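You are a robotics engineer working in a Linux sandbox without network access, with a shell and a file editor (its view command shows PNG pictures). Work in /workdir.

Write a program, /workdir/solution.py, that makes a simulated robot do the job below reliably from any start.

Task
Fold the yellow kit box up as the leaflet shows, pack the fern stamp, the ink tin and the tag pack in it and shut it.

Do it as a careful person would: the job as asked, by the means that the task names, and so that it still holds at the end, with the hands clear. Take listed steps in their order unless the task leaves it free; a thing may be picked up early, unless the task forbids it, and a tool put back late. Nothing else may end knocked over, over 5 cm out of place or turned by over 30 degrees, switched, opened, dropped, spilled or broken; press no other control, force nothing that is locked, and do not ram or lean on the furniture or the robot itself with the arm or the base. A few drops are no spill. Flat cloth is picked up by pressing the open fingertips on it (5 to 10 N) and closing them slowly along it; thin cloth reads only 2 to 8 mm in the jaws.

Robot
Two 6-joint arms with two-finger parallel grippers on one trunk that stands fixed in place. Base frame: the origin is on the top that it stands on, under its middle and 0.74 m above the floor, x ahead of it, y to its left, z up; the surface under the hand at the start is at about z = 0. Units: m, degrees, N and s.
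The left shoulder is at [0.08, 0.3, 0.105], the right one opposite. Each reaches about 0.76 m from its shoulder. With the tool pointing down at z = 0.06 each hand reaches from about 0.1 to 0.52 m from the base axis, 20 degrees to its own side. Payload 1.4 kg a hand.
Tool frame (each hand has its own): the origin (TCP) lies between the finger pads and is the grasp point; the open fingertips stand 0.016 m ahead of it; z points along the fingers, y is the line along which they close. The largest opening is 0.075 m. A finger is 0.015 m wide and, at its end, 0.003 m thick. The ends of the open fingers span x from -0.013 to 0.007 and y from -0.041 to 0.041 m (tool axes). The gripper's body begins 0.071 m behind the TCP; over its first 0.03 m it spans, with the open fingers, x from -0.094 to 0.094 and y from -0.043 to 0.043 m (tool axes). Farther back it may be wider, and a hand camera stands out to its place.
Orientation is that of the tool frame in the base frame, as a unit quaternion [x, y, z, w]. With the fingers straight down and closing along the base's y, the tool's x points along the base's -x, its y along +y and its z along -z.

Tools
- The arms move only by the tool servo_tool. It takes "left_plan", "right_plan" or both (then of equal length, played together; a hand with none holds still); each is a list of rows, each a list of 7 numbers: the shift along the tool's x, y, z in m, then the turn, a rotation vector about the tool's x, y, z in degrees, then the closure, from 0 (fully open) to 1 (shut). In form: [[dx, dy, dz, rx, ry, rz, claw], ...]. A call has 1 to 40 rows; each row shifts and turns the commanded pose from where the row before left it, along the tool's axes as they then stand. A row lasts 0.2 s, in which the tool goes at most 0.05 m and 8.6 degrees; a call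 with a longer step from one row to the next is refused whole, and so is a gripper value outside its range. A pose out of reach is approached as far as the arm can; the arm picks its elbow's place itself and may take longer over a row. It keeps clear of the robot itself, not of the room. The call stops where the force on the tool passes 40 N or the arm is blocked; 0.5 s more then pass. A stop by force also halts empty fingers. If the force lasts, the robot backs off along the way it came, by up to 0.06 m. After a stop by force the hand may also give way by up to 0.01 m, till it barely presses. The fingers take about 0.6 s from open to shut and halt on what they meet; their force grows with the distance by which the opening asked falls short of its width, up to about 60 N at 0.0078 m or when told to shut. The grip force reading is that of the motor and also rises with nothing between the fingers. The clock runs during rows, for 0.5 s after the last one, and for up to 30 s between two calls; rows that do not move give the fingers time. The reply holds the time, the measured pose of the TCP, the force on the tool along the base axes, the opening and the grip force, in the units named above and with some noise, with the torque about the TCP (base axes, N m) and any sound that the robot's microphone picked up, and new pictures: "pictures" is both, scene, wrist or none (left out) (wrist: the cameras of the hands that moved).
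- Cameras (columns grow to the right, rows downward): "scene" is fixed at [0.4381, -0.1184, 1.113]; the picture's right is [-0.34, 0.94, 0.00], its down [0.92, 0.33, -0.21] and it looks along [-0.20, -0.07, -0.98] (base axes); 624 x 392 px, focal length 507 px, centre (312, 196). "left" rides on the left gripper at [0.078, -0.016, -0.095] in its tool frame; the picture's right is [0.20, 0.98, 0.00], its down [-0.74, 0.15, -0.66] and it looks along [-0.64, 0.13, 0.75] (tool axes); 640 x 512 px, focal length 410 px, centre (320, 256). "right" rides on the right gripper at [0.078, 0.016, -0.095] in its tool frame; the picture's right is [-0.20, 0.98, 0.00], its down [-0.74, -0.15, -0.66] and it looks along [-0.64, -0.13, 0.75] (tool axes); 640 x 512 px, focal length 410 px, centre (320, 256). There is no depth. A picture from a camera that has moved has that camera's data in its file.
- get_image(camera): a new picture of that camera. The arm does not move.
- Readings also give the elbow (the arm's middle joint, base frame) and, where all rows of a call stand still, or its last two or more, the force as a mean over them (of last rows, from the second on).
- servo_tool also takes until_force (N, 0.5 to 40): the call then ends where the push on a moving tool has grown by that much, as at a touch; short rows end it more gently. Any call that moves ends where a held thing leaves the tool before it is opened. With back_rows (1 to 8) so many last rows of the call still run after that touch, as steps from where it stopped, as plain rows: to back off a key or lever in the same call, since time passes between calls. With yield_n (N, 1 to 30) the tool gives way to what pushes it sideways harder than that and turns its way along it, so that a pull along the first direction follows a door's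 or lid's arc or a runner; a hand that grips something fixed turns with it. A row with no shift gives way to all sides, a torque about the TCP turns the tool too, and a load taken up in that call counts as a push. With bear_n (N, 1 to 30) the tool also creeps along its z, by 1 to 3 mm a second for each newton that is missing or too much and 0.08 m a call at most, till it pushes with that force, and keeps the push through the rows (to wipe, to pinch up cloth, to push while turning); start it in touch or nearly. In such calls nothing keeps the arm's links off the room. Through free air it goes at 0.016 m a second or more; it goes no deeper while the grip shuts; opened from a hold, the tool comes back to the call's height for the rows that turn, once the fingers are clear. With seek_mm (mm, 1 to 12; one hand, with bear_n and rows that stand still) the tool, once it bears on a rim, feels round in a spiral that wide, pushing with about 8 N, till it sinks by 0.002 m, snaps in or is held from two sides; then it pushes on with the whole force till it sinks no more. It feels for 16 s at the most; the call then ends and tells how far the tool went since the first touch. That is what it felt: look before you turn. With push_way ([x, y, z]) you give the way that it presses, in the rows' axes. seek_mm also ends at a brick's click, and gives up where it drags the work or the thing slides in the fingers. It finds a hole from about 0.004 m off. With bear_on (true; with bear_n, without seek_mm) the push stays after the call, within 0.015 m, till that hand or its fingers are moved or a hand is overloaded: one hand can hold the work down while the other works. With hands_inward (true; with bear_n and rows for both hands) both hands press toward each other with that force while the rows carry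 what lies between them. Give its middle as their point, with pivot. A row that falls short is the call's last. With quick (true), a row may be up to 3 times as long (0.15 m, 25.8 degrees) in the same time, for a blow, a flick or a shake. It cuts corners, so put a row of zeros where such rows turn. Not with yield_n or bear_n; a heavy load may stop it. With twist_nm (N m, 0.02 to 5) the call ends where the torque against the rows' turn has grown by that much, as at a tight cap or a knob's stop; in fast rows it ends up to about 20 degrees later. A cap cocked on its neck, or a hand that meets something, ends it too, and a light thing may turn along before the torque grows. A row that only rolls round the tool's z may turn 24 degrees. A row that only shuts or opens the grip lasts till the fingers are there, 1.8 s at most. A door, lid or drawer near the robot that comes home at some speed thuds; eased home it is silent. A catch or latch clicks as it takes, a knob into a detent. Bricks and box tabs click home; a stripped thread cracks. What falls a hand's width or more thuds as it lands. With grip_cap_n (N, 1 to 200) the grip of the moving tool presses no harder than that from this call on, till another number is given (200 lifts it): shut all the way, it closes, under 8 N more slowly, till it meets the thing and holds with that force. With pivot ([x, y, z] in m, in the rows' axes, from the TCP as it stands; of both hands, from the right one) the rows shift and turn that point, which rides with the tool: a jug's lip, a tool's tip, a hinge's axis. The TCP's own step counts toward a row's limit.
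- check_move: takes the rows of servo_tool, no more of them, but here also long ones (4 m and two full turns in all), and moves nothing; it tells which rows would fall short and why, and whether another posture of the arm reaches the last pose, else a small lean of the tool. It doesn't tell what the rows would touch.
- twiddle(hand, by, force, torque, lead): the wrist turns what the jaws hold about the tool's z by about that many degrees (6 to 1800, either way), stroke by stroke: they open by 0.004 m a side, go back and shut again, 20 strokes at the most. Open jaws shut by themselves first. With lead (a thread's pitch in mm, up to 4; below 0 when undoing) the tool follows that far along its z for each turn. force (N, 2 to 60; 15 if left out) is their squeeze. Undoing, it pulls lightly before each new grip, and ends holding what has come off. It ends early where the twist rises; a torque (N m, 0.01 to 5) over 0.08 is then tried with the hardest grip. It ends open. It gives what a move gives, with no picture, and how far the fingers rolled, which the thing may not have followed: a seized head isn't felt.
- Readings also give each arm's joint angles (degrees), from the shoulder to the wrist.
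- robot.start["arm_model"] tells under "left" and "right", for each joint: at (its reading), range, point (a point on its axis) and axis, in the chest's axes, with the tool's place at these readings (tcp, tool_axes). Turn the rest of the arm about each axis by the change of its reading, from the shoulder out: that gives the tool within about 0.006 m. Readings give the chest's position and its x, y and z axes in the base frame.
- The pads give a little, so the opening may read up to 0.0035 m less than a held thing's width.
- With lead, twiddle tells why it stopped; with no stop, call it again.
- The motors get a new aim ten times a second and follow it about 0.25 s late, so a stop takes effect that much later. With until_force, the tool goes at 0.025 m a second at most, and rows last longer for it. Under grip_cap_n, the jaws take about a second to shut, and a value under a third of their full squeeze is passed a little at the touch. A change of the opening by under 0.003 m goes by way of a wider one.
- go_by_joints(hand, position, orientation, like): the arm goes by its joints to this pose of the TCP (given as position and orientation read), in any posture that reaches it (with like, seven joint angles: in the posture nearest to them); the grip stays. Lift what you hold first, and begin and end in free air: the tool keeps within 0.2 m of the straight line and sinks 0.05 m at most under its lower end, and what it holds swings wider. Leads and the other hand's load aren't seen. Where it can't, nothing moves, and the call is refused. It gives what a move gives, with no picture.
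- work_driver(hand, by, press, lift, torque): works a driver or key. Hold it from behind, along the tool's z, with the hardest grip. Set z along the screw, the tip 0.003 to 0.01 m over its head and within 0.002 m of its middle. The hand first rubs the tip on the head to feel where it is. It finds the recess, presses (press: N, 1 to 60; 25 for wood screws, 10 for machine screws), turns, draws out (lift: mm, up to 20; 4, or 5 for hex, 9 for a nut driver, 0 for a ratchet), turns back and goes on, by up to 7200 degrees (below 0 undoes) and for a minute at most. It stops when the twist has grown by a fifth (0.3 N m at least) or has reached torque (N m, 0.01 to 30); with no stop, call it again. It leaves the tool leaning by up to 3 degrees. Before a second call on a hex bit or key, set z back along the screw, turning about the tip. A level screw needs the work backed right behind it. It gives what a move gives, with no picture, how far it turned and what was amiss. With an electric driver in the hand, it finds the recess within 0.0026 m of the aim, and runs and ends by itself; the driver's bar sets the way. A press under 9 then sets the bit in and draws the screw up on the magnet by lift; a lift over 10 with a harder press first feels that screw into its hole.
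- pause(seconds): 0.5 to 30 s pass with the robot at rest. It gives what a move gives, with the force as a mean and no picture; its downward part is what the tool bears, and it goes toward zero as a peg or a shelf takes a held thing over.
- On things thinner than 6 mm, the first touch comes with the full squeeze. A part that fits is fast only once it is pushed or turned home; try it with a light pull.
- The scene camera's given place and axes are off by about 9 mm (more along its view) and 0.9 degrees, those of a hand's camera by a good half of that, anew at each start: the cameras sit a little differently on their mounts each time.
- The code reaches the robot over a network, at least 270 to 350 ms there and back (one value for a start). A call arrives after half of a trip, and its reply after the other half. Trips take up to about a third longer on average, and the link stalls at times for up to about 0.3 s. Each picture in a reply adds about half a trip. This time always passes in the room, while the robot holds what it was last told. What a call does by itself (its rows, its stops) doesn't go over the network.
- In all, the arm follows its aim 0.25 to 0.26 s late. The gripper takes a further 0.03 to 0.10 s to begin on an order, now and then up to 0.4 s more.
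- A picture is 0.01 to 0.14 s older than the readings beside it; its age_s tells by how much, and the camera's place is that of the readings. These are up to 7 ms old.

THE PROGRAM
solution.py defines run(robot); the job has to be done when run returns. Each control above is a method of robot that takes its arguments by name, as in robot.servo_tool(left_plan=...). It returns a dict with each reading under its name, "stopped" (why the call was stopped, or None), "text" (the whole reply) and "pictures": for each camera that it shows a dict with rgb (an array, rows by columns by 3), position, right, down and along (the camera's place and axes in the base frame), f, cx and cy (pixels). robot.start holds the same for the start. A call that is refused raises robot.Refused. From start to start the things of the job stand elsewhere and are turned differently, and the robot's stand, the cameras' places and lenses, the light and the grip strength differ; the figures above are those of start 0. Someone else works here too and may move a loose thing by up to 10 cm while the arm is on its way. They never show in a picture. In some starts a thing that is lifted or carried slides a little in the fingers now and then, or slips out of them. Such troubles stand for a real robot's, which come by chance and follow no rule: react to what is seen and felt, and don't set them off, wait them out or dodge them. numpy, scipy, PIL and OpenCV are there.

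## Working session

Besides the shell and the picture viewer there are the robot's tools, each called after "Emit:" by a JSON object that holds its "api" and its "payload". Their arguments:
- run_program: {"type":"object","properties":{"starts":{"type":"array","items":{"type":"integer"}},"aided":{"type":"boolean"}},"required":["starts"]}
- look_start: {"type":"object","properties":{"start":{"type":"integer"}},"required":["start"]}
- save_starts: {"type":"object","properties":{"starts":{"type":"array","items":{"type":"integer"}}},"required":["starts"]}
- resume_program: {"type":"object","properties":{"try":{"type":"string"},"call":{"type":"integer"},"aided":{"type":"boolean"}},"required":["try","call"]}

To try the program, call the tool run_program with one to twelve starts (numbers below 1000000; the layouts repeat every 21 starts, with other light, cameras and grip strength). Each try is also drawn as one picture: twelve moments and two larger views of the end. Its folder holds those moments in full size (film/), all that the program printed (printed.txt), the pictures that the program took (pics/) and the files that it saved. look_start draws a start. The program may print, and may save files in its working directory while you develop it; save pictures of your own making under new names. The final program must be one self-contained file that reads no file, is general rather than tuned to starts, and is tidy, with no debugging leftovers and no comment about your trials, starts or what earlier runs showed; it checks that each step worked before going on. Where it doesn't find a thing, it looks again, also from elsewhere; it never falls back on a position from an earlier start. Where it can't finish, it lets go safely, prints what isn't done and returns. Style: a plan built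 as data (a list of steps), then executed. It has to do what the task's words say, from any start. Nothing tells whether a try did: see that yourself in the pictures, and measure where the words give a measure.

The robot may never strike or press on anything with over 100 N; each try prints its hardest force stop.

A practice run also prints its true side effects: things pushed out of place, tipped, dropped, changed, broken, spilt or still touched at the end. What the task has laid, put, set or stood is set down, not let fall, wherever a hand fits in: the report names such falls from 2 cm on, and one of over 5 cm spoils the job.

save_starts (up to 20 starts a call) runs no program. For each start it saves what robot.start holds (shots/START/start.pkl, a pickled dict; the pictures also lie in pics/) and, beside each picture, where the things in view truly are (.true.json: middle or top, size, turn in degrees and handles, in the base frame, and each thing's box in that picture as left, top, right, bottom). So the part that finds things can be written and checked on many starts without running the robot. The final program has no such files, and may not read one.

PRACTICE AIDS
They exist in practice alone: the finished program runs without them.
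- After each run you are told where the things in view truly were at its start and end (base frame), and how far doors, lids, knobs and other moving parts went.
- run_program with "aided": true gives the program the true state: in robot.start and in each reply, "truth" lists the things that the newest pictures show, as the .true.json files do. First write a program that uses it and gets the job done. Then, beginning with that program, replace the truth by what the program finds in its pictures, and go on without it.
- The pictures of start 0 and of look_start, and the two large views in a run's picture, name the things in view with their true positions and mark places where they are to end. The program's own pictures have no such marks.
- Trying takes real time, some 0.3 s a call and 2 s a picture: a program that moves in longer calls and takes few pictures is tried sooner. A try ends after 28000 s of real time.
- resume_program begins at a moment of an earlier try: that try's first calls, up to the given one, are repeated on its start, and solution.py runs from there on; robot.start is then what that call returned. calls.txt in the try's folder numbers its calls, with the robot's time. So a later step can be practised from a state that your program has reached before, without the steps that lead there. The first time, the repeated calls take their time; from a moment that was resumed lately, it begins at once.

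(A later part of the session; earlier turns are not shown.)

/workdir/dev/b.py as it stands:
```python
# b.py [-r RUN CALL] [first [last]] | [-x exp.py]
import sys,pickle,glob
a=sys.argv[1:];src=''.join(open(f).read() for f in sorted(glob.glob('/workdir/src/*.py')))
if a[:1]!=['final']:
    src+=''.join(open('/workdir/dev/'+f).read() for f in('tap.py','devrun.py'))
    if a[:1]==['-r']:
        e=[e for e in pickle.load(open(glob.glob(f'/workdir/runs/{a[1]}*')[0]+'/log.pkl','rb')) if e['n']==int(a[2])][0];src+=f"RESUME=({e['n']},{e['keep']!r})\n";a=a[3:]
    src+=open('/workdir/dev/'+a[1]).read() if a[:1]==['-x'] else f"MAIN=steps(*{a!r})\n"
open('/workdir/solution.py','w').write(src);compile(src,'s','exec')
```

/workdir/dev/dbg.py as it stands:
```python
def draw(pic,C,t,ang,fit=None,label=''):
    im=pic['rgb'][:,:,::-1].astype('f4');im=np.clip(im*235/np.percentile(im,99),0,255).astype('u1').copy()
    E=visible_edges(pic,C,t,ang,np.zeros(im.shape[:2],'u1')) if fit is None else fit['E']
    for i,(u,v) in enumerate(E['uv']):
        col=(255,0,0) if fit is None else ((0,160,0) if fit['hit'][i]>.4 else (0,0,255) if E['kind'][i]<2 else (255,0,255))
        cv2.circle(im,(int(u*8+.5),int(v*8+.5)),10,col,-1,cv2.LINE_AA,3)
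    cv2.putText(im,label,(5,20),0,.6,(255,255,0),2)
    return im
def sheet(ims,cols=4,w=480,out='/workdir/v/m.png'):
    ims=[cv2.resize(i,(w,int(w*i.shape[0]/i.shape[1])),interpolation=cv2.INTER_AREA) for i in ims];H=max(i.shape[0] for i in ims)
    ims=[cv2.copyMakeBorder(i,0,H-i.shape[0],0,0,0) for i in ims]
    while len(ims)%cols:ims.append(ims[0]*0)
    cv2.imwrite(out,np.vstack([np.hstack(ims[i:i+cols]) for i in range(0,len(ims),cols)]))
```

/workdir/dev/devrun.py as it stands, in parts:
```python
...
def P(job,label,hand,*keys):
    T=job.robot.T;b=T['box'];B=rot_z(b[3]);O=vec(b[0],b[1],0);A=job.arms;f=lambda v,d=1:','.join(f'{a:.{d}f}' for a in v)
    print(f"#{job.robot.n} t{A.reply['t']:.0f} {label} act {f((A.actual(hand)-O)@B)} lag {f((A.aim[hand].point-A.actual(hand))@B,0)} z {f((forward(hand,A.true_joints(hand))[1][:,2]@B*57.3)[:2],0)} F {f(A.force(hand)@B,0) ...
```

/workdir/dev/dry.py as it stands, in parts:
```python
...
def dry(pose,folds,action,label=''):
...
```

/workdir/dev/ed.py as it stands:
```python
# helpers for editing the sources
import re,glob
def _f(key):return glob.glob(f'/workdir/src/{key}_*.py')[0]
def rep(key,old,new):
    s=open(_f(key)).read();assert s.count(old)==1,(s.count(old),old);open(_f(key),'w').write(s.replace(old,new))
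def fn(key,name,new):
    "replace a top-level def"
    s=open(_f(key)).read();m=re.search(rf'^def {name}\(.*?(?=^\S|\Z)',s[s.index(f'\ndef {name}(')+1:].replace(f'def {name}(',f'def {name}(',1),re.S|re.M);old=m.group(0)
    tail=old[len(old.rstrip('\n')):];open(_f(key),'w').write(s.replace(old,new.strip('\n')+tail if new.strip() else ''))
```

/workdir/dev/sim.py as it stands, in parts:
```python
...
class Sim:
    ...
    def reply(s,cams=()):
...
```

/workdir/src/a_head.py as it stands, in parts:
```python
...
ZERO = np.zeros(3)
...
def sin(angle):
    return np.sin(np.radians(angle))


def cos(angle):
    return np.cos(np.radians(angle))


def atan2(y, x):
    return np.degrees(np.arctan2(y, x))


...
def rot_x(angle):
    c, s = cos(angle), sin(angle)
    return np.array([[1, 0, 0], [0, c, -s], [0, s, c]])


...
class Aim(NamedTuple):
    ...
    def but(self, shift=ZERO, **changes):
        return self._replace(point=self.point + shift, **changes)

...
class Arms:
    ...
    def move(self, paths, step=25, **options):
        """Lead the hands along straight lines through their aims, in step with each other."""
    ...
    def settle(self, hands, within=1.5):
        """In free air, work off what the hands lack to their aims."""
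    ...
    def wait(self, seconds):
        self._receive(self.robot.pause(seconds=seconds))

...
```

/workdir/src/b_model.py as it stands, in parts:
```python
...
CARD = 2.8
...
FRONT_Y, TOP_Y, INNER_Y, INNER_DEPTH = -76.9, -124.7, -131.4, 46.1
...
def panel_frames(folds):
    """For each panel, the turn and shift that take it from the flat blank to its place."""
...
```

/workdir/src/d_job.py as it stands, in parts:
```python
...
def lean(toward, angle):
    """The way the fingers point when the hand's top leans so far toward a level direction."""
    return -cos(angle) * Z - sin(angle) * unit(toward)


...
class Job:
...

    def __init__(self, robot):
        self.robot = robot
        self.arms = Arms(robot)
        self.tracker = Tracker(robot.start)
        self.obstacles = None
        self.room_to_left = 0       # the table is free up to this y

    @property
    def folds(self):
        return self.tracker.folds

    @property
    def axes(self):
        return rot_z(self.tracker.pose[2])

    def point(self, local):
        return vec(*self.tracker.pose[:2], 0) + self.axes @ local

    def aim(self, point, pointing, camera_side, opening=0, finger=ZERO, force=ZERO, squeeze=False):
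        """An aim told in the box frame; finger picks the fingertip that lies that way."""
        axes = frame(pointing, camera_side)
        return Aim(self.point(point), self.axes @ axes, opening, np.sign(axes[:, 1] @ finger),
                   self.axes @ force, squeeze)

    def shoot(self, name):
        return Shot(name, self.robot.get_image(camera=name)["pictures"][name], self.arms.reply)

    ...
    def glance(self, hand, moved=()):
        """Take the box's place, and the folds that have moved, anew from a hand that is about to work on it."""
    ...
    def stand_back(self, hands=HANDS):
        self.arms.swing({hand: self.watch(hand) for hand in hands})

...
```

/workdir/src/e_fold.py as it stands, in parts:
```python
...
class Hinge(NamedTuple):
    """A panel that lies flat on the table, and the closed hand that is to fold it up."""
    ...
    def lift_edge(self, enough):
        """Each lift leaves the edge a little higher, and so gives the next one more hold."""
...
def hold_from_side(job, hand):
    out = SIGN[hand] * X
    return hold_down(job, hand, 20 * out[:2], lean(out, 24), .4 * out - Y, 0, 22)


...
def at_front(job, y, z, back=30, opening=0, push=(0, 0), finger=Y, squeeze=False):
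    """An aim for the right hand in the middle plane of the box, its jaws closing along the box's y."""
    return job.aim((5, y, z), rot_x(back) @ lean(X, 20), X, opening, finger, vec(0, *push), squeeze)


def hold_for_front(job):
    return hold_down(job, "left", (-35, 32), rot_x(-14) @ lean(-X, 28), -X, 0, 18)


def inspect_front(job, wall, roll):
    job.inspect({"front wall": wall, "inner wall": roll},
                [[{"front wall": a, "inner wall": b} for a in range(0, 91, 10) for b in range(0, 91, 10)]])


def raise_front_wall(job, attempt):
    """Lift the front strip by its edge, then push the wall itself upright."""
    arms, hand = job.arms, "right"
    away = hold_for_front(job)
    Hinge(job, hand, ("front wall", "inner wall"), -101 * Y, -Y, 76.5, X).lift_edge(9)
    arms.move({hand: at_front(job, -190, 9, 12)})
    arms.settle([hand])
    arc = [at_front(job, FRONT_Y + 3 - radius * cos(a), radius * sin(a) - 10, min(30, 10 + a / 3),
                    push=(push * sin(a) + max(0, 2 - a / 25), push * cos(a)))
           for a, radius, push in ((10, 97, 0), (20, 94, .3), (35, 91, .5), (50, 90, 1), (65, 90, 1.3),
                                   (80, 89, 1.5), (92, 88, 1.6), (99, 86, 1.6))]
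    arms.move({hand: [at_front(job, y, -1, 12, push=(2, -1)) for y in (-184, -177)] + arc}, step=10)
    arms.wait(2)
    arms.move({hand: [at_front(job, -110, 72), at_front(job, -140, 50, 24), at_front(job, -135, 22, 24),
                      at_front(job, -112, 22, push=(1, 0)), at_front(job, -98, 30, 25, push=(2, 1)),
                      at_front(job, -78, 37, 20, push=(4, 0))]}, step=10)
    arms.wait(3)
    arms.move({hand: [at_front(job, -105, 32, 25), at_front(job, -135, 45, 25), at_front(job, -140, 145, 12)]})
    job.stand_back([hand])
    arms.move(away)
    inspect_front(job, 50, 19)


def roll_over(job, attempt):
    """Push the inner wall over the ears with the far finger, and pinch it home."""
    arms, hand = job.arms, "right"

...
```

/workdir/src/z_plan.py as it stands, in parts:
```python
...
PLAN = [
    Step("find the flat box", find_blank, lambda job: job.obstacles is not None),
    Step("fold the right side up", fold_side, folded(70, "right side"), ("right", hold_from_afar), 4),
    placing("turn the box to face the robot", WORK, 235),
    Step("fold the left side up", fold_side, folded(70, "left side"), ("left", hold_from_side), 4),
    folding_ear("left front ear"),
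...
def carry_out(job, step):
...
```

```bash
cd /workdir; python - <<'E'
exec(open('dev/ed.py').read())
rep('e','20 * out[:2], lean(out, 24), .4 * out - Y','26 * out[:2], lean(out, 27), .2 * out - Y')
rep('e','''    @property
    def swing(self):
        axes, shift = panel_frames(self.job.folds)[self.panels[-1]]
        edge = axes @ (self.crease + self.depth * self.out) + shift - self.crease
        return atan2(edge[2] - CARD / 2, edge @ self.out)
''','''    @property
    def edge(self):
        axes, shift = panel_frames(self.job.folds)[self.panels[-1]]
        return axes @ (self.crease + self.depth * self.out) + shift - CARD / 2 * Z

    @property
    def swing(self):
        return atan2(self.edge[2], (self.edge - self.crease) @ self.out)
''')
fn('e','raise_front_wall','''
def raise_front_wall(job, attempt):
    """Lift the front strip by its edge, then push the wall itself upright."""
    arms, hand = job.arms, "right"
    away = hold_for_front(job)
    if job.folds["front wall"] < 17:
        hinge = Hinge(job, hand, ("front wall", "inner wall"), -101 * Y, -Y, 76.5, X)
        hinge.lift_edge(9)
        _, y, z = hinge.edge - FRONT_Y * Y
        arc = [at_front(job, FRONT_Y - radius * cos(a), radius * sin(a) - 11, min(30, 10 + a / 3),
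                        push=(a / 60, max(1, 3 - a / 25)))
               for a, radius in np.linspace((atan2(z, -y), np.hypot(y, z) - 2), (68, min(91, np.hypot(y, z) - 4)), 6)]
        arms.move({hand: [arc[0].but(job.axes @ (-14 * Y), force=ZERO)] + arc}, step=9)
        arms.wait(3)
        arms.move({hand: [at_front(job, -140, 55, 26), at_front(job, -155, 35, 22), at_front(job, -150, 12, 22)]})
    else:
        arms.swing({hand: at_front(job, -165, 130, 12)})
        arms.move({hand: [at_front(job, -165, 35, 18), at_front(job, -150, 12, 22)]})
    arms.move({hand: [at_front(job, -122, 14, 28, push=(1, 1)), at_front(job, -110, 22, push=(1, 2)),
                      at_front(job, -98, 30, 25, push=(2, 2)), at_front(job, -78, 37, 20, push=(4, 0))]}, step=8)
    arms.wait(4)
    arms.move({hand: [at_front(job, -105, 32, 25), at_front(job, -135, 45, 25), at_front(job, -140, 145, 12)]})
    job.stand_back([hand])
    arms.move(away)
    inspect_front(job, 50, 19)
''')
E
N=20 ./t2 "front wall up:roll" 15 5 >/dev/null; cut -c1-150 /tmp/o5 /tmp/o15
```

```text
#### start 5
== @159 fold the front wall up
#163 hold_down t332 lF2,0,22 w-0  BW=1  
#167 rub_up t340 rF-10,-4,1 w-0  IW=11 WT=9  
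#168 lift_edge t342 rF2,3,0 w-0  IW=0 WT=0  
#169 rub_up t346 rF-5,-3,1 w-0  FW=4 IW=42 WT=42  
#170 lift_edge t349  WT=43  
#171 lift_edge t351 rF2,2,1 w-0  FW=0 IW=19 WT=19  
   @172 see1 0.88 -1.6,-0.0,0.2 FW~0 IW~18
#174 raise_front_wall t357 rF-1,1,-1 w-0  FW=1  
#176 raise_front_wall t362 rF-2,0,3 w-0  FW=0 IW=12 WT=10  
#177 raise_front_wall t366 rF-2,-2,0 w-0  FW=1 IW=19 WT=19  
#181 raise_front_wall t378 lF-2,0,-2 w-0  BW=-1  
   @186 see3 0.84 -1.8,-0.0,0.0 FW~-2(1) IW~21
   @188 see1 0.84 -0.4,-0.8,-0.2 IW~20
#190 hold_down t389 lF1,0,21 w-0  BW=1  
#194 raise_front_wall t398 rF-1,2,-1 w-0  FW=4  
#196 raise_front_wall t403 rF-3,0,3 w-0  FW=0 IW=12 WT=9  
#197 raise_front_wall t407 rF-3,-2,-1 w-0  FW=4 IW=19 WT=18  
#201 raise_front_wall t419 lF-2,0,-3 w-0  BW=-1  
   @206 see3 0.84 -1.8,-0.1,0.0 FW~0(4) IW~20
NOT DONE fold the front wall up
== @206 end t=422.2
#### start 15
== @169 fold the front wall up
#173 hold_down t364 lF0,0,22 w-0  BW=0 FW=0 L=-1  
#177 rub_up t372 rF-10,-4,0 w-0  IW=10 WT=8  
#178 lift_edge t374 rF4,4,2 w-0  IW=0 WT=0  
#179 rub_up t378 rF-5,-4,-1 w-0  FW=3 IW=42 WT=42  
#180 lift_edge t382  WT=44  
#181 lift_edge t383 rF3,4,2 w-0  FW=0 IW=19 WT=19  
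   @182 see1 0.88 -2.1,-0.7,0.1 FW~-0 IW~20
#184 raise_front_wall t390 rF-2,1,-2 w-0  FW=4  
#186 raise_front_wall t394 rF-3,0,4 w-0  FW=0 IW=13 WT=10  
#187 raise_front_wall t398 rF-5,-3,-1 w-0  FW=4 IW=19 WT=19  
#191 raise_front_wall t410 lF-2,0,-2 w-0  BW=-3 L=-2  
   @196 see3 0.83 -3.1,0.2,0.0 FW~0(4) IW~21(19)
#200 hold_down t421 lF0,1,20 w-0  BW=0 L=-1  
#204 raise_front_wall t430 rF-3,2,-2 w-0  FW=37 IW=33 WT=35  
#205 raise_front_wall t434  FW=39  
#206 raise_front_wall t435 rF-4,-1,4 w-0  FW=5 IW=28 WT=27  
#207 raise_front_wall t438 rF-10,-3,3 w-0  box=324,-59,1,-91,0 FW=94 IW=20 LFE=109 RFE=108 WT=19 {'IW-rfingroot': 5} 
#208 raise_front_wall t443  LFE=113 RFE=112  
#209 raise_front_wall t445 rF-3,-3,-2 w-0  FW=52 LFE=87 RFE=88  
#211 raise_front_wall t450 lF-2,1,-2 w-0  box=325,-59,3,-91,1 BW=-2 L=-2  
   @216 see3 0.83 -3.0,0.1,-0.1 FW~52 IW~20
== @216 roll the front wall over
#220 hold_down t461 lF0,1,21 w-0  box=324,-59,1,-91,0 BW=0 L=-1  
#225 roll_over t472 rF-5,-2,2 w39  FW=91 IW=58 LFE=94 LS=86 RFE=94 RS=86 WT=63  
#226 roll_over t475 rF3,2,5 w18  FW=89 IW=85 LFE=90 LS=89 RFE=90 RS=88 WT=81  
#227 roll_over t477 rF3,2,9 w9  IW=108 WT=72  
#229 roll_over t482 rF1,-1,-2 w31  FW=52 IW=62 LFE=87 LS=79 RFE=88 RS=78 WT=41  
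#231 roll_over t487 lF-1,-1,-2 w-0  box=325,-58,3,-91,1 BW=-2 L=-2  
   @236 see3 0.64 -5.4,0.4,0.4 FW~55(52) IW~92(51)
NOT DONE roll the front wall over
== @236 end t=490.9
```

```bash
cd /workdir; python - <<'E'
exec(open('dev/ed.py').read())
rep('e','push=(a / 60, max(1, 3 - a / 25)))','push=(max(.6, 3.4 - a / 20), 1.5))')
rep('e','np.hypot(y, z) - 2), (68, min(91, np.hypot(y, z) - 4))','np.hypot(y, z) - 4), (68, min(91, np.hypot(y, z) - 5))')
rep('e','[at_front(job, -140, 55, 26), at_front(job, -155, 35, 22), at_front(job, -150, 12, 22)]','[at_front(job, -160, 66, 20), at_front(job, -180, 35, 14), at_front(job, -172, 12, 16)]')
rep('e','[at_front(job, -165, 35, 18), at_front(job, -150, 12, 22)]','[at_front(job, -180, 35, 14), at_front(job, -172, 12, 16)]')
rep('e','[at_front(job, -122, 14, 28, push=(1, 1)), ','[at_front(job, -145, 12, 25), at_front(job, -122, 16, 30, push=(1, 1)), ')
E
N=20 ./t2 "front wall up:front wall up" 15 5 >/dev/null; cut -c1-150 /tmp/o5 /tmp/o15 | grep "raise\|see3"; cat > /tmp/a.py <<'E'
exec(open('/workdir/dev/dry.py').read())
for p in((320,-62,-90),(308,-52,-93),(308,-72,-87)):
  dry(p,{'inner wall':15},lambda j:raise_front_wall(j,0),'FW');dry(p,{},lambda j:roll_over(j,0),'roll')
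E
python /tmp/a.py
```

```text
#174 raise_front_wall t357 rF-2,1,-2 w-0  FW=3  
#177 raise_front_wall t367 rF-6,-4,8 w-0  box=322,-55,1,-90,0 FW=92 IW=29 LFE=101 LS=83 RFE=102 RS=83 WT=56  
#178 raise_front_wall t372  LFE=99 RFE=101  
#179 raise_front_wall t374 rF-2,-1,-2 w-0  FW=49 IW=21 LFE=87 LS=79 RFE=87 RS=78 WT=33  
#181 raise_front_wall t379 lF-3,1,-2 w-0  BW=-1  
   @186 see3 0.80 -1.6,-0.2,-0.0 FW~49 IW~28
#184 raise_front_wall t390 rF-3,2,-2 w-0  FW=36 IW=33 WT=36  
#185 raise_front_wall t393  FW=38  
#186 raise_front_wall t395 rF-3,-1,3 w-0  FW=16 IW=19 WT=19  
#187 raise_front_wall t399 rF-11,-4,4 w-0  FW=95 LFE=111 RFE=109 {'IW-rfingroot': 9} 
#188 raise_front_wall t404  LFE=113 RFE=111  
#189 raise_front_wall t406 rF-3,-3,-4 w-0  FW=52 LFE=87 RFE=88  
#191 raise_front_wall t411 lF-1,0,-2 w-0  box=324,-60,3,-91,1 BW=-2 L=-2  
   @196 see3 0.82 -2.9,0.1,-0.1 FW~52 IW~20
FW (320, -62, -90) raise_front_wall camr 112 
roll (320, -62, -90) roll_over camr 105 ; roll_over mast 36 rwrist; roll_over arms 22 lbody-rbody
FW (308, -52, -93) raise_front_wall mast 35 rbody
roll (308, -52, -93) roll_over mast 14 rwrist; roll_over arms 21 lbody-rbody
FW (308, -72, -87) lift_edge camr 99 ; lift_edge mast 37 rbody; raise_front_wall mast 36 rbody; raise_front_wall camr 91 
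roll (308, -72, -87) roll_over camr 88 ; roll_over mast 36 rfingroot; roll_over arms 22 lbody-rbody
```

```bash
cd /workdir; python - <<'E'
exec(open('dev/ed.py').read())
rep('e','"left", (-35, 32), rot_x(-14) @ lean(-X, 28)','"left", (-38, 34), rot_x(-16) @ lean(-X, 30)')
E
python /tmp/a.py | head -2; python dev/b.py -r 044_start12 224 "front wall up"
```

```text
FW (320, -62, -90) raise_front_wall camr 112 
roll (320, -62, -90) roll_over camr 105 ; roll_over mast 36 rwrist; roll_over arms 27 lbody-rbody
```

Emit:
{"api": "resume_program", "payload": {"try": "044_start12", "call": 224, "aided": true}}

```text
start 12: the program ran to its end; ended at 651 s after 54 calls; force stops 0; side effects: tee yellow on the floor; tee yellow was pushed out of place; picture: runs/045_start12/film.png
truly, at the start (base frame, m): yellow kit box middle [0.163, -0.112, 0.002], turned -1.0 degrees; fern stamp middle [0.371, -0.436, 0.015], turned 90.0 degrees; yellow kit box inside top [0.163, -0.11, 0.003], turned -1.0 degrees; ink tin middle [0.283, -0.436, 0.015], turned 90.0 degrees; tag pack middle [0.195, -0.435, 0.015], turned 90.0 degrees; orange t-shirt middle [0.272, -0.6, 0.03], its own corners (two of the hem, then the upper outer ends) [[0.243, -0.572, 0.001], [0.243, -0.592, 0.003], [0.291, -0.685, 0.001], [0.211, -0.532, 0.006]], the middle of its top edge [0.385, -0.558, 0.006], 21% lying open; yellow t-shirt middle [0.25, 0.234, 0.032], its own corners (two of the hem, then the upper outer ends) [[0.282, 0.212, 0.001], [0.282, 0.232, 0.003], [0.234, 0.324, 0.001], [0.314, 0.172, 0.006]], the middle of its top edge [0.138, 0.2, 0.004], 21% lying open; folded teal t-shirt middle [0.025, -0.625, 0.031], turned 91.0 degrees; baren knob middle [0.155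, -0.78, 0.017], turned -90.0 degrees; folded teal t-shirt middle [0.015, -0.629, 0.01], turned 89.0 degrees; goods board middle [0.283, -0.436, 0.003], turned 90.0 degrees; yellow kit box right lid wing middle [0.265, 0.086, 0.002], turned to -0.0 degrees (shut 90.0, open 0.0); yellow kit box lid flap middle [0.166, 0.175, 0.003], turned to 0.0 degrees (shut 90.0, open 0.0); yellow kit box lid middle [0.165, 0.084, 0.002], turned to 0.4 degrees (shut 90.0, open 0.0); yellow kit box right back ear middle [0.274, -0.013, 0.002], turned to -0.0 degrees (shut 90.0, open 0.0); yellow kit box inner wall middle [0.161, -0.267, 0.002], turned to 0.0 degrees (shut 90.0, open 0.0)
truly, at the end (base frame, m): yellow kit box middle [0.328, -0.063, 0.002], turned -90.0 degrees; fern stamp middle [0.371, -0.436, 0.015], turned 90.0 degrees; yellow kit box inside top [0.33, -0.063, 0.003], turned -90.0 degrees; ink tin middle [0.283, -0.436, 0.015], turned 90.0 degrees; tag pack middle [0.195, -0.435, 0.015], turned 90.0 degrees; yellow kit box right front ear middle [0.255, -0.125, 0.031], turned to 91.8 degrees (shut 90.0, open 0.0); yellow kit box inner wall middle [0.228, -0.062, 0.069], turned to 1.2 degrees (shut 90.0, open 0.0); yellow kit box right side middle [0.327, -0.154, 0.025], turned to 79.3 degrees (shut 90.0, open 0.0); yellow kit box wall top middle [0.223, -0.062, 0.043], turned to 48.5 degrees (shut 90.0, open 0.0); yellow kit box left side middle [0.329, 0.028, 0.025], turned to 78.8 degrees (shut 90.0, open 0.0); yellow kit box left front ear middle [0.258, 0.0, 0.031], turned to 94.8 degrees (shut 90.0, open 0.0); yellow kit box front wall middle [0.237, -0.062, 0.021], turned to 52.2 degrees (shut 90.0, open 0.0); yellow kit box right back ear middle [0.399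, -0.128, 0.03], turned to 92.8 degrees (shut 90.0, open 0.0); yellow kit box left back ear middle [0.401, 0.001, 0.03], turned to 90.1 degrees (shut 90.0, open 0.0); yellow kit box back wall middle [0.429, -0.064, 0.002], turned to -0.2 degrees (shut 90.0, open 0.0); goods board middle [0.283, -0.436, 0.003], turned 90.0 degrees
truly, parts that move: yellow kit box right lid wing turns from 90 (shut) to 0 (open) degrees: -0 at the start, -0 to -0 on the way, -0 at the end; yellow kit box lid flap turns from 90 (shut) to 0 (open) degrees: 0 at the start, 0 to 0 on the way, 0 at the end; yellow kit box lid turns from 90 (shut) to 0 (open) degrees: 0.4 at the start, -2 to 0.8 on the way, -1.9 at the end; yellow kit box right back ear turns from 90 (shut) to 0 (open) degrees: -0 at the start, -1.6 to 159.4 on the way, 92.8 at the end; yellow kit box inner wall turns from 90 (shut) to 0 (open) degrees: 0 at the start, -0.4 to 14 on the way, 1.2 at the end; yellow kit box back wall turns from 90 (shut) to 0 (open) degrees: 0.2 at the start, -1.8 to 1.2 on the way, -0.2 at the end; yellow kit box right side turns from 90 (shut) to 0 (open) degrees: -0 at the start, -0 to 135.1 on the way, 79.3 at the end; yellow kit box left side turns from 90 (shut) to 0 (open) degrees: -0 at the start, -0 to 134.5 on the way, 78.8 at the end
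```

```bash
cd /workdir; ./o
```

```text
runs/045_start12
== @224 fold the front wall up
   @226 see1 0.93 -5.0,0.1,0.5
#228 hold_down t535 lF0,0,20 w0  LBE=91  
   @230 see1 0.86 -5.5,4.3,0.2 LBE~95(91)
#232 rub_up t544 rF-6,-1,0 w0  FW=3 IW=2 WT=3  
#233 lift_edge t546 rF0,1,-2 w0  FW=1 IW=1 WT=1  
#234 rub_up t550 rF-7,-2,1 w0  FW=17 IW=14 WT=19  
#236 lift_edge t555 rF0,0,0 w0  FW=3 IW=0 WT=6  
   @237 see1 0.88 -5.2,3.8,0.5 FW~3 IW~2 LBE~95(91)
#239 rub_up t562 rF-6,-3,1 w0  FW=18 IW=13 WT=25  
#241 lift_edge t568 rF0,0,1 w0  FW=4 IW=0 WT=9  
   @242 see1 0.88 -4.3,3.7,-0.4 FW~5 IW~4
#244 raise_front_wall t575 rF-3,0,1 w0  FW=50 IW=8 WT=23  
#245 raise_front_wall t579  WT=21  
#246 raise_front_wall t581 rF-1,0,1 w0  FW=26 IW=1 WT=12  
#247 raise_front_wall t586 rF-5,1,0 w0  box=328,-63,2,-90,0 FW=91  
#249 raise_front_wall t593 rF0,0,-1 w0  FW=50  
   @256 see3 0.91 -5.0,-0.2,-0.2 FW~50 IW~7
== @256 roll the front wall over
   @258 see1 0.91 -4.6,0.5,-0.4
   @262 see1 0.92 -5.2,3.4,-0.8
#263 roll_over t621 rF-6,-2,7 w59  FW=27 IW=14 WT=36  
#264 settle t622 rF-3,-2,5 w60  FW=8 WT=61  
#265 settle t623 rF-3,-2,4 w60  FW=6 WT=63  
#266 settle t624 rF-2,-2,3 w60  FW=9 IW=10  
#267 roll_over t630 rF-5,-4,15 w38  FW=93 IW=12 LFE=127 LS=84 RFE=126 RS=84 WT=73  
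#268 roll_over t632 rF-3,-6,23 w18  IW=3 WT=81  
#269 roll_over t634 rF-4,-6,24 w0  LS=86 RS=86  
#270 roll_over t638  WT=83  
#271 roll_over t640 rF-2,0,-1 w31  FW=52 IW=1 LFE=95 LS=79 RFE=92 RS=79 WT=48  
   @278 see3 0.65 -5.0,-1.5,0.0 FW~51 IW~92(25)
NOT DONE roll the front wall over
== @278 end t=649.5
```

```bash
cd /workdir; cat > dev/e10.py <<'E'
def MAIN(job):
    A=job.arms;h='right'
    carry_out(job,[s for s in PLAN if 'front wall up' in s.name][0])
    K=('FW','WT','IW','LS','RS','LFE','RFE')
    def astride(height, opening, back=0, squeeze=False):
        return at_front(job, -78, height, back, opening, (0, -3), -Y, squeeze)
    job.robot.quiet=True
    away = hold_for_front(job)
    A.swing({h: at_front(job, -160, 140, 12)})
    job.glance(h)
    A.move({h: at_front(job, -158, 66, 18)}, grip_cap_n=25)
    A.settle([h],2.5);P(job,'start',h,*K)
    for a in [at_front(job, -110, 66, 25, 20, (1, 1)),at_front(job, -85, 70, 25, 45, (1.5, 1)), at_front(job, -55, 72, 25, 60, (2, 0)),
                      at_front(job, -40, 60, 25, 56, (1.5, -2)), astride(37, 43, 20), astride(34, 38),astride(27, 31), astride(20, 22), astride(15, 15),[astride(12, 9.5, squeeze=True)] * 4]:
        A.move({h:a},step=6);P(job,'',h,*K);print(*[l for l in A.reply['text'].split('\n') if any(w in l.lower() for w in('sound','click','heard'))],end='')
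    A.wait(3);P(job,'',h,*K);job.shoot('left')
    A.move({h: [at_front(job, -58, 12, 0, 31)] * 3 + [at_front(job, -58, 100, 0, 31)]});P(job,'off',h,*K);job.shoot('left')
    job.stand_back([h])
    A.move(away)
    inspect_front(job, 90, 90)
E
python dev/b.py -r 044_start12 224 -x e10.py
```

```text
(no output)
```

Emit:
{"api": "resume_program", "payload": {"try": "044_start12", "call": 224, "aided": true}}

```text
start 12: the program ran to its end; ended at 658 s after 60 calls; force stops 0; side effects: tee yellow on the floor; tee yellow was pushed out of place; picture: runs/046_start12/film.png
truly, at the start (base frame, m): yellow kit box middle [0.163, -0.112, 0.002], turned -1.0 degrees; fern stamp middle [0.371, -0.436, 0.015], turned 90.0 degrees; yellow kit box inside top [0.163, -0.11, 0.003], turned -1.0 degrees; ink tin middle [0.283, -0.436, 0.015], turned 90.0 degrees; tag pack middle [0.195, -0.435, 0.015], turned 90.0 degrees; orange t-shirt middle [0.272, -0.6, 0.03], its own corners (two of the hem, then the upper outer ends) [[0.243, -0.572, 0.001], [0.243, -0.592, 0.003], [0.291, -0.685, 0.001], [0.211, -0.532, 0.006]], the middle of its top edge [0.385, -0.558, 0.006], 21% lying open; yellow t-shirt middle [0.25, 0.234, 0.032], its own corners (two of the hem, then the upper outer ends) [[0.282, 0.212, 0.001], [0.282, 0.232, 0.003], [0.234, 0.324, 0.001], [0.314, 0.172, 0.006]], the middle of its top edge [0.138, 0.2, 0.004], 21% lying open; folded teal t-shirt middle [0.025, -0.625, 0.031], turned 91.0 degrees; baren knob middle [0.155, -0.78, 0.017], turned -90.0 degrees; folded teal t-shirt middle [0.015, -0.629, 0.01], turned 89.0 degrees; goods board middle [0.283, -0.436, 0.003], turned 90.0 degrees; yellow kit box right lid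 wing middle [0.265, 0.086, 0.002], turned to -0.0 degrees (shut 90.0, open 0.0); yellow kit box lid flap middle [0.166, 0.175, 0.003], turned to 0.0 degrees (shut 90.0, open 0.0); yellow kit box lid middle [0.165, 0.084, 0.002], turned to 0.4 degrees (shut 90.0, open 0.0); yellow kit box right back ear middle [0.274, -0.013, 0.002], turned to -0.0 degrees (shut 90.0, open 0.0); yellow kit box inner wall middle [0.161, -0.267, 0.002], turned to 0.0 degrees (shut 90.0, open 0.0)
truly, at the end (base frame, m): yellow kit box middle [0.328, -0.063, 0.002], turned -90.0 degrees; fern stamp middle [0.371, -0.436, 0.015], turned 90.0 degrees; yellow kit box inside top [0.33, -0.063, 0.003], turned -90.0 degrees; ink tin middle [0.283, -0.436, 0.015], turned 90.0 degrees; tag pack middle [0.195, -0.435, 0.015], turned 90.0 degrees; yellow kit box right front ear middle [0.26, -0.134, 0.036], turned to 101.6 degrees (shut 90.0, open 0.0); yellow kit box inner wall middle [0.255, -0.063, 0.064], turned to 1.6 degrees (shut 90.0, open 0.0); yellow kit box right side middle [0.327, -0.16, 0.023], turned to 63.4 degrees (shut 90.0, open 0.0); yellow kit box wall top middle [0.234, -0.063, 0.047], turned to 75.6 degrees (shut 90.0, open 0.0); yellow kit box left front ear middle [0.261, 0.009, 0.036], turned to 101.6 degrees (shut 90.0, open 0.0); yellow kit box left side middle [0.329, 0.034, 0.023], turned to 63.0 degrees (shut 90.0, open 0.0); yellow kit box front wall middle [0.241, -0.063, 0.023], turned to 65.2 degrees (shut 90.0, open 0.0); yellow kit box right back ear middle [0.399, -0.137, 0.035], turned to 92.8 degrees (shut 90.0, open 0.0); yellow kit box left back ear middle [0.405, 0.01, 0.035], turned to 83.0 degrees (shut 90.0, open 0.0); goods board middle [0.283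, -0.436, 0.003], turned 90.0 degrees; yellow kit box back wall middle [0.429, -0.064, 0.002], turned to -0.2 degrees (shut 90.0, open 0.0)
truly, parts that move: yellow kit box right lid wing turns from 90 (shut) to 0 (open) degrees: -0 at the start, -0 to -0 on the way, -0 at the end; yellow kit box lid flap turns from 90 (shut) to 0 (open) degrees: 0 at the start, 0 to 0 on the way, 0 at the end; yellow kit box lid turns from 90 (shut) to 0 (open) degrees: 0.4 at the start, -1.9 to 0.4 on the way, -1.8 at the end; yellow kit box right back ear turns from 90 (shut) to 0 (open) degrees: -0 at the start, -0 to 92.9 on the way, 92.8 at the end; yellow kit box inner wall turns from 90 (shut) to 0 (open) degrees: 0 at the start, -1 to 14.2 on the way, 1.6 at the end; yellow kit box right front ear turns from 90 (shut) to 0 (open) degrees: 91.7 at the start, 91.7 to 171.4 on the way, 101.6 at the end; yellow kit box right side turns from 90 (shut) to 0 (open) degrees: 75.9 at the start, 55 to 75.9 on the way, 63.4 at the end; yellow kit box left side turns from 90 (shut) to 0 (open) degrees: 75.3 at the start, 55 to 75.4 on the way, 63 at the end
```

```bash
cd /workdir; ./o 18
```

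```text
runs/046_start12
   @256 see3 0.87 -4.7,-0.2,-0.3 FW~49 IW~9
   @258 see1 0.91 -4.3,1.0,-0.3
   @262 see1 0.93 -4.7,3.3,-0.8 LBE~94(89)
#263 t621 start act -0.7,-162.1,65.5 lag 0,-1,0 z -19,17 F 1,0,-1 w0.0 g21 box 328,-63,-90 FW=50.7 WT=13.0 IW=1.4 LS=75.4 RS=75.9 LFE=94.8 RFE=91.8
#264 t623  act -1.7,-110.1,68.6 lag 2,-5,-3 z -20,24 F -1,-1,1 w20.0 g0 box 328,-63,-90 FW=64.6 WT=13.6 IW=1.6 LS=75.4 RS=75.9 LFE=94.8 RFE=91.8
#265 t626  act -0.0,-87.1,72.3 lag 1,-3,-2 z -20,24 F -0,-1,0 w44.8 g0 box 328,-63,-90 FW=83.5 WT=13.7 IW=1.6 LS=75.4 RS=75.8 LFE=94.8 RFE=91.7
#266 t628  act 0.9,-62.4,71.0 lag 0,3,1 z -19,22 F 2,-3,0 w56.4 g0 box 328,-63,-90 FW=97.3 WT=25.3 IW=5.8 LS=73.9 RS=74.9 LFE=124.7 RFE=127.4
#267 t629  act 1.3,-51.3,58.8 lag -0,6,1 z -19,22 F -0,-5,5 w56.4 g0 box 328,-63,-90 FW=103.8 WT=48.3 IW=9.9 LS=70.8 RS=71.0 LFE=149.0 RFE=150.1
#268 t631  act 0.9,-87.9,39.1 lag -0,5,-2 z -19,18 F 1,-4,6 w42.8 g0 box 328,-63,-90 FW=106.6 WT=59.5 IW=8.8 LS=67.2 RS=67.2 LFE=152.6 RFE=152.5
#269 t633  act 0.1,-82.6,41.9 lag 1,-0,-8 z -20,1 F 2,-2,7 w39.6 g0 box 328,-63,-90 FW=111.0 WT=82.4 IW=7.8 LS=61.2 RS=61.2 LFE=164.0 RFE=164.0
#270 t635  act -2.0,-74.4,34.5 lag 3,-8,-8 z -20,2 F 1,0,7 w30.4 g0 box 328,-63,-90 FW=113.9 WT=93.8 IW=7.1 LS=57.3 RS=57.3 LFE=169.7 RFE=169.7
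#271 t636  act -2.5,-69.9,30.7 lag 3,-13,-11 z -21,3 F 1,2,8 w24.4 g4 box 328,-63,-90 FW=114.4 WT=105.3 IW=8.1 LS=55.0 RS=55.0 LFE=171.4 RFE=171.4
#272 t637  act -2.6,-70.8,30.1 lag 3,-12,-15 z -21,4 F 2,-0,12 w22.4 g17 box 328,-63,-90 FW=108.7 WT=120.5 IW=1.4 LS=58.4 RS=58.7 LFE=170.8 RFE=170.9
#273 t639  act -2.8,-71.5,31.4 lag 3,-11,-19 z -21,4 F 3,-3,16 w19.2 g23 box 328,-63,-90 FW=104.1 WT=128.6 IW=-0.4 LS=59.5 RS=59.9 LFE=170.0 RFE=170.0
#274 t643  act -2.9,-71.6,31.5 lag 3,-11,-19 z -21,4 F 4,-2,15 w18.8 g22 box 328,-63,-90 FW=103.9 WT=129.4 IW=-0.9 LS=59.8 RS=60.2 LFE=170.0 RFE=170.0
#276 t646 off act 2.0,-62.2,98.7 lag -1,-1,1 z -19,0 F 0,1,-1 w30.8 g0 box 328,-63,-90 FW=65.2 WT=75.6 IW=1.6 LS=63.0 RS=63.4 LFE=102.1 RFE=102.1
   @284 see3 0.50 -1.4,-0.5,-0.3 FW~58(65) IW~99(39) LS~75(63) LFE~96(102) LBE~94(83) RS~75(63) RFE~92(102)
== @284 end t=655.6
```

```bash
cd /workdir; sed -n 1,148p dev/sim.py | cut -c1-330 | grep -n "" | sed -n '18,112p'
```

```text
18:            meshes.append(f'<mesh name="m{len(meshes)}" vertex="{S(P)}"/>');return f'<geom name="{name}.{len(meshes)}" type="mesh" mesh="m{len(meshes)-1}" {attr}/>'
19:        def prism(poly,z0,z1):return [(x,y,z) for x,y in poly for z in(z0,z1)]
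20:        def bx(name,x0,x1,y0,y1,z0,z1,attr):
21:            meshes.append('');return f'<geom name="{name}.{len(meshes)}" type="box" pos="{S([(x0+x1)/2,(y0+y1)/2,(z0+z1)/2])}" size="{S([abs(x1-x0)/2,abs(y1-y0)/2,abs(z1-z0)/2])}" {attr}/>'
22:        ring=lambda r,x=0,y=0,n=10:[(x+r*cos(a),y+r*sin(a)) for a in np.arange(n)*360/n]
23:        def rod(a,b,r):
24:            a,b=np.array(a,float),np.array(b,float);R=frame(b-a,[.1,1,0]);return [p+R@[x,y,0] for x,y in ring(r,n=8) for p in(a-R[:,2]*r*.7,b+R[:,2]*r*.7)]
25:        def panel(n):
26:            par,piv,ax,poly=PANELS[n];A=f'class="card"';h=CARD/2
27:            if n=='base':g=bx(n,-86.8,86.8,-67.5,76,-h,h,A)+bx(n,-86.8,86.8,-76.9,-73,-h,h,A)+''.join(bx(n,a,b,-73,-67.5,-h,h,A) for a,b in((-86.8,-66),(-29,29),(66,86.8)))
28:            elif n=='IW':g=mesh(prism([(80,-177.5),(83.5,-131.4),(-83.5,-131.4),(-80,-177.5)],-h,h),n,A)+bx('tab',32,63,-180.3,-177,-h,h,A)+bx('tab',-63,-32,-180.3,-177,-h,h,A)
29:            elif len(poly)==4 and len({p[0] for p in poly})==2:P=np.array(poly);g=bx(n,P[:,0].min(),P[:,0].max(),P[:,1].min(),P[:,1].max(),-h,h,A)
30:            else:g=mesh(prism(poly,-h,h),n,A)
31:            kids=''.join(panel(k) for k,v in PANELS.items() if v[0]==n)
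32:            if par is None:
33:                b=box or (*np.array(T['yellow kit box']['centre'][:2])*1000,T['yellow kit box']['yaw'])
34:                return f'<body name="base" pos="{S([b[0],b[1],1.45])}" euler="0 0 {b[2]}"><joint type="free" armature="1e-5"/>{g}{kids}</body>'
35:            k=kc*LEN[n]/1000
36:            return f'<body name="{n}"><joint name="{n}" pos="{S([*piv,0])}" axis="{ax[0]} {ax[1]} 0" stiffness="{k}" damping="{k*.03}" armature="1e-5" range="-90 175"/>{g}{kids}</body>'
37:        def arm(h):
38:            d=SIDE[h];c=2 if d>0 else 4;A=f'class="arm" contype="{c}" conaffinity="{15-c}"';P=hand_parts(h,0);Wt=A+' rgba=".8 .8 .8 1"'
39:            J=lambda i,ax:f'<joint name="{h}{i}" axis="{ax}" frictionloss="{[.4,.7,.6,.06,.06,.05][i]*rng.uniform(.6,1.4)}" armature="{.03 if i<3 else .003}"/>'
40:            I=lambda m,p:f'<inertial pos="{S(p)}" mass="{m}" diaginertia="{m*.002} {m*.002} {m*.002}"/>'
41:            fing=''.join(f'<body name="{h}f{k}" gravcomp="1"><joint name="{h}f{k}" type="slide" axis="0 {1-2*k} 0" range="0 .0378" damping="30" armature=".3" solreflimit=".004 1"/>{I(.05,(0,0,-40))}'+''.join(mesh(p,f'{h[0]}fing{"tip" if j<3 else "root"}',A) for j,p in enumerate(P[6*k:6*k+6]))+'</body>' for k in(0,1))
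42:            return f'''<body pos="{S([60,300*d,105])}" gravcomp="1">{J(0,f"0 0 {-d}")}{I(.3,(0,0,0))}
43:<body pos=".02 0 0" gravcomp="1">{J(1,"0 1 0")}{I(1,(0,0,130))}{mesh(rod((0,0,0),(0,0,264),42),h[0]+"upper",Wt)}
44:<body pos="0 0 .264" gravcomp="1">{J(2,"0 1 0")}{I(.9,(120,0,50))}{mesh(rod((0,0,0),(245,0,60),44),h[0]+"fore",Wt)}
45:<body pos=".245 0 .06" gravcomp="1">{J(3,"0 1 0")}{I(.3,(40,0,0))}{mesh(rod((74,0,0),(74,0,50),33),h[0]+"wrist",A)}
46:<body pos=".074 0 0" gravcomp="1">{J(4,f"0 0 {d}")}{I(.2,(0,0,0))}
47:<body gravcomp="1">{J(5,f"{-d} 0 0")}{I(.5,(60,0,0))}
48:<body name="{h}" pos=".1663 0 -.044" euler="0 90 0" gravcomp="1">{I(.01,(0,0,0))}{"".join(mesh(p,h[0]+n,A) for n,p in zip(("body","motor","rod","cam"),P[12:]))}{fing}</body></body></body></body></body></body></body>'''
49:        bd=T.get('goods board',dict(centre=[.35,-.32],yaw=90));sh=np.array(T['yellow t-shirt']['centre'][:2])*1000 if 'yellow t-shirt' in T else np.array([300,284.])
50:        b0=box or (*np.array(T['yellow kit box']['centre'][:2])*1000,T['yellow kit box']['yaw']);SP=np.array([(-110,-35),(-40,-80),(90,-80),(115,0),(70,80),(-10,95),(-100,75)])
51:        pts=np.vstack([v[:,:3] for v in SAMPLES.values()])@Rz(b0[2]).T+[b0[0],b0[1],0]
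52:        while any(cv2.pointPolygonTest((SP+sh).astype('f4'),(p[0],p[1]),True)>-2 for p in pts):sh[1]+=5
53:        s.edge=edge or rng.choice([435,470,515]);things=''
54:        things+=f'<body name="goods board" pos="{F(bd["centre"][:2])} .003" euler="0 0 {bd["yaw"]}"><freejoint/>'+bx('board',-50,50,-135,135,-3,3,'mass=".11" rgba=".35 .27 .24 1"')+'</body>'
55:        for i,(n,(sz,col)) in enumerate(GOODS.items()):
56:            p=np.array([*bd['centre'][:2],0])*1000+Rz(bd['yaw'])@[0,88*(i-1),6+sz[2]/2]
57:            things+=f'<body name="{n}" pos="{S(p)}" euler="0 0 {bd["yaw"]}"><freejoint/>'+bx(n.split()[1],-sz[0]/2,sz[0]/2,-sz[1]/2,sz[1]/2,-sz[2]/2,sz[2]/2,f'mass=".03" rgba="{F(col)} 1"')+'</body>'
58:        things+=f'<body name="yellow t-shirt" pos="{S([*sh,0])}"><joint type="slide" axis="1 0 0" frictionloss="1.2"/><joint type="slide" axis="0 1 0" frictionloss="1.2"/>'+mesh(prism([(-110,-35),(-40,-80),(90,-80),(115,0),(70,80),(-10,95),(-100,75)],1,25)+prism(ring(55),30,100),'shirt','mass=".15" rgba=".62 .5 .16 1"')+'</body>
59:        fixed=bx('table',-400,s.edge,-1100,620,-30,0,'rgba=".72 .64 .52 1"')+bx('floor',-2000,3000,-3000,3000,-800,-740,'rgba=".5 .36 .26 1"')+mesh(prism(ring(50),4,25)+prism(ring(35),25,70),'mast','rgba=".2 .2 .2 1"')+mesh(prism(ring(20),0,800),'mast','rgba=".3 .3 .35 1"')
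60:        for d in(1,-1):fixed+=bx('mount',24,92,200*d,370*d,7,20,'rgba=".2 .2 .2 1"')+mesh(prism(ring(42,60,300*d),0,60),'mount','rgba=".2 .2 .2 1" contype="8" conaffinity="1"').replace('contype="8" conaffinity="1"','contype="0" conaffinity="1"')
61:        body=panel('base')+arm('left')+arm('right');K=np.array([63,85,80,11,11,10.])
62:        act=''.join(f'<position joint="{h}{i}" kp="{K[i]}" kv="{K[i]*.07}"/>' for h in HANDS for i in range(6))+''.join(f'<position tendon="{h}" kp="7000" forcerange="-45 45"/>' for h in HANDS)
63:        xml=f'''<mujoco><option timestep=".002" integrator="implicitfast" cone="elliptic" impratio="10" noslip_iterations="2"/>
64:<default><geom friction="{mut} .005 .0001" solref=".004 1" solimp=".98 .995 .001"/><default class="card"><geom density="170" friction=".4 .005 .0001" rgba=".85 .68 .16 1"/></default><default class="arm"><geom friction="{muf} .005 .0001" rgba=".17 .17 .18 1"/></default></default>
65:<asset>{"".join(meshes)}</asset><worldbody>{fixed}{body}{things}</worldbody>
66:<tendon>{"".join(f'<fixed name="{h}"><joint joint="{h}f0" coef="1"/><joint joint="{h}f1" coef="1"/></fixed>' for h in HANDS)}</tendon>
67:<equality>{"".join(f'<joint joint1="{h}f0" joint2="{h}f1" solref=".004 1" solimp=".99 .999 .001"/>' for h in HANDS)}</equality><actuator>{act}</actuator></mujoco>'''
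68:        m=s.m=mujoco.MjModel.from_xml_string(xml);d=s.d=mujoco.MjData(m)
69:        s.qa={h:[m.joint(f'{h}{i}').qposadr[0] for i in range(6)] for h in HANDS};s.fa={h:[m.joint(f'{h}f{i}').qposadr[0] for i in(0,1)] for h in HANDS}
70:        s.ha=[m.joint(n).qposadr[0] for n in LONG];s.set=np.zeros(len(LONG))
71:        s.off={h:rng.normal(size=6)*[.7,.7,.7,1.8,1.8,1.8]*err for h in HANDS}
72:        s.mount={h:(MOUNT[h][0]@turn(rng.normal(size=3)*.25*err),MOUNT[h][1]+rng.normal(size=3)*4*err) for h in HANDS}
73:        s.serr=(turn(rng.normal(size=3)*.5*err),rng.normal(size=3)*[5,5,10]*err);s.cmd={};s.aim={};s.w={};s.t=0;s.sounds=[];s.latched=set()
74:        for i,h in enumerate(HANDS):
75:            s.cmd[h]=pose(st,h);q=ik(h,*s.cmd[h])[0];s.aim[h]=q;s.w[h]=75.
76:            d.qpos[s.qa[h]]=d.ctrl[6*i:6*i+6]=np.radians(q+s.off[h]-Q0);d.qpos[s.fa[h]]=.0375;d.ctrl[12+i]=.075
77:        s.gname=[m.geom(i).name.split('.')[0] for i in range(m.ngeom)];s.touch={};s.faces=[];s.film=[];s.rows=[]
78:        for i in range(m.ngeom):
79:            if m.geom_type[i]==6:V=np.array([[a,b,c] for a in(-1,1) for b in(-1,1) for c in(-1,1)])*m.geom_size[i]
80:            else:k=m.geom_dataid[i];V=m.mesh_vert[m.mesh_vertadr[k]:m.mesh_vertadr[k]+m.mesh_vertnum[k]].astype(float)
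81:            V=V*1000;fs=[]
82:            for e in ConvexHull(V).equations:
83:                if any(e[:3]@f[0]>.99999 for f in fs):continue
84:                P=V[np.abs(V@e[:3]+e[3])<.02];R=frame(e[:3],P[0]-P.mean(0));u=(P-P.mean(0))@R;o=np.argsort(np.arctan2(u[:,1],u[:,0]))
85:                fs.append((e[:3],P[o],min(cv2.minAreaRect(u[:,:2].astype('f4'))[1])<2.9))
86:            s.faces.append(fs)
87:        s.step(.3);s.t=0;s.p0={n:d.body(n).xpos.copy() for n in('goods board','yellow t-shirt')};s.start=s.reply(['scene',*HANDS])
88:    def ang(s):return dict(zip(LONG,np.degrees(s.d.qpos[s.ha])))
89:    def step(s,T,to={}):
90:        m,d=s.m,s.d;n=max(1,round(T/.02));q0=dict(s.aim)
91:        for k in range(n):
92:            for i,h in enumerate(HANDS):
93:                if h in to:s.aim[h]=q0[h]+(to[h]-q0[h])*(k+1)/n;d.ctrl[6*i:6*i+6]=np.radians(s.aim[h]+s.off[h]-Q0)
94:                w=s.w[h]/1000 if s.w[h]>.01 else -.006;d.ctrl[12+i]+=min(.0025,max(-.0025,w-d.ctrl[12+i]))
95:            mujoco.mj_step(m,d,10)
96:            if k%5==0:
97:                a=np.degrees(d.qpos[s.ha]);up=.63*(a-8);s.set+=np.where(up>s.set,up-s.set,np.minimum(0,a+8-s.set))*.1/2
98:                m.qpos_spring[s.ha]=np.radians(s.set);f=np.zeros(6);tot=collections.Counter()
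99:                for i,(g1,g2) in enumerate(d.contact.geom):
100:                    mujoco.mj_contactForce(m,d,i,f);tot['-'.join(sorted((s.gname[g1],s.gname[g2])))]+=f[0]
101:                for key,v in tot.items():s.touch[key]=max(s.touch.get(key,0),v)
102:                A=s.ang();Fm=panel_frames(A);p=Fm['IW'][0]@[0,-180,0]+Fm['IW'][1]
103:                if 'tab' not in s.latched and p[1]<-68.5 and p[2]<2 and A['FW']>70:s.latched.add('tab');s.sounds.append('click')
104:        s.t+=T
105:    def true(s,h):b=s.d.body(h);return b.xpos*1000,b.xmat.reshape(3,3).copy()
106:    def render(s,C,t,f,W,H):
107:        img=np.full((H,W,3),120,'u1');zb=np.zeros((H,W),'f4');d=s.d
108:        for i,fs in enumerate(s.faces):
109:            R=C@d.geom_xmat[i].reshape(3,3);o=C@(d.geom_xpos[i]*1000-t)
110:            for n,P,thin in fs:
111:                nc=R@n;Q=P@R.T+o;k=nc@Q[0]
112:                if k>-1e-3 or Q[:,2].max()<20:continue
```

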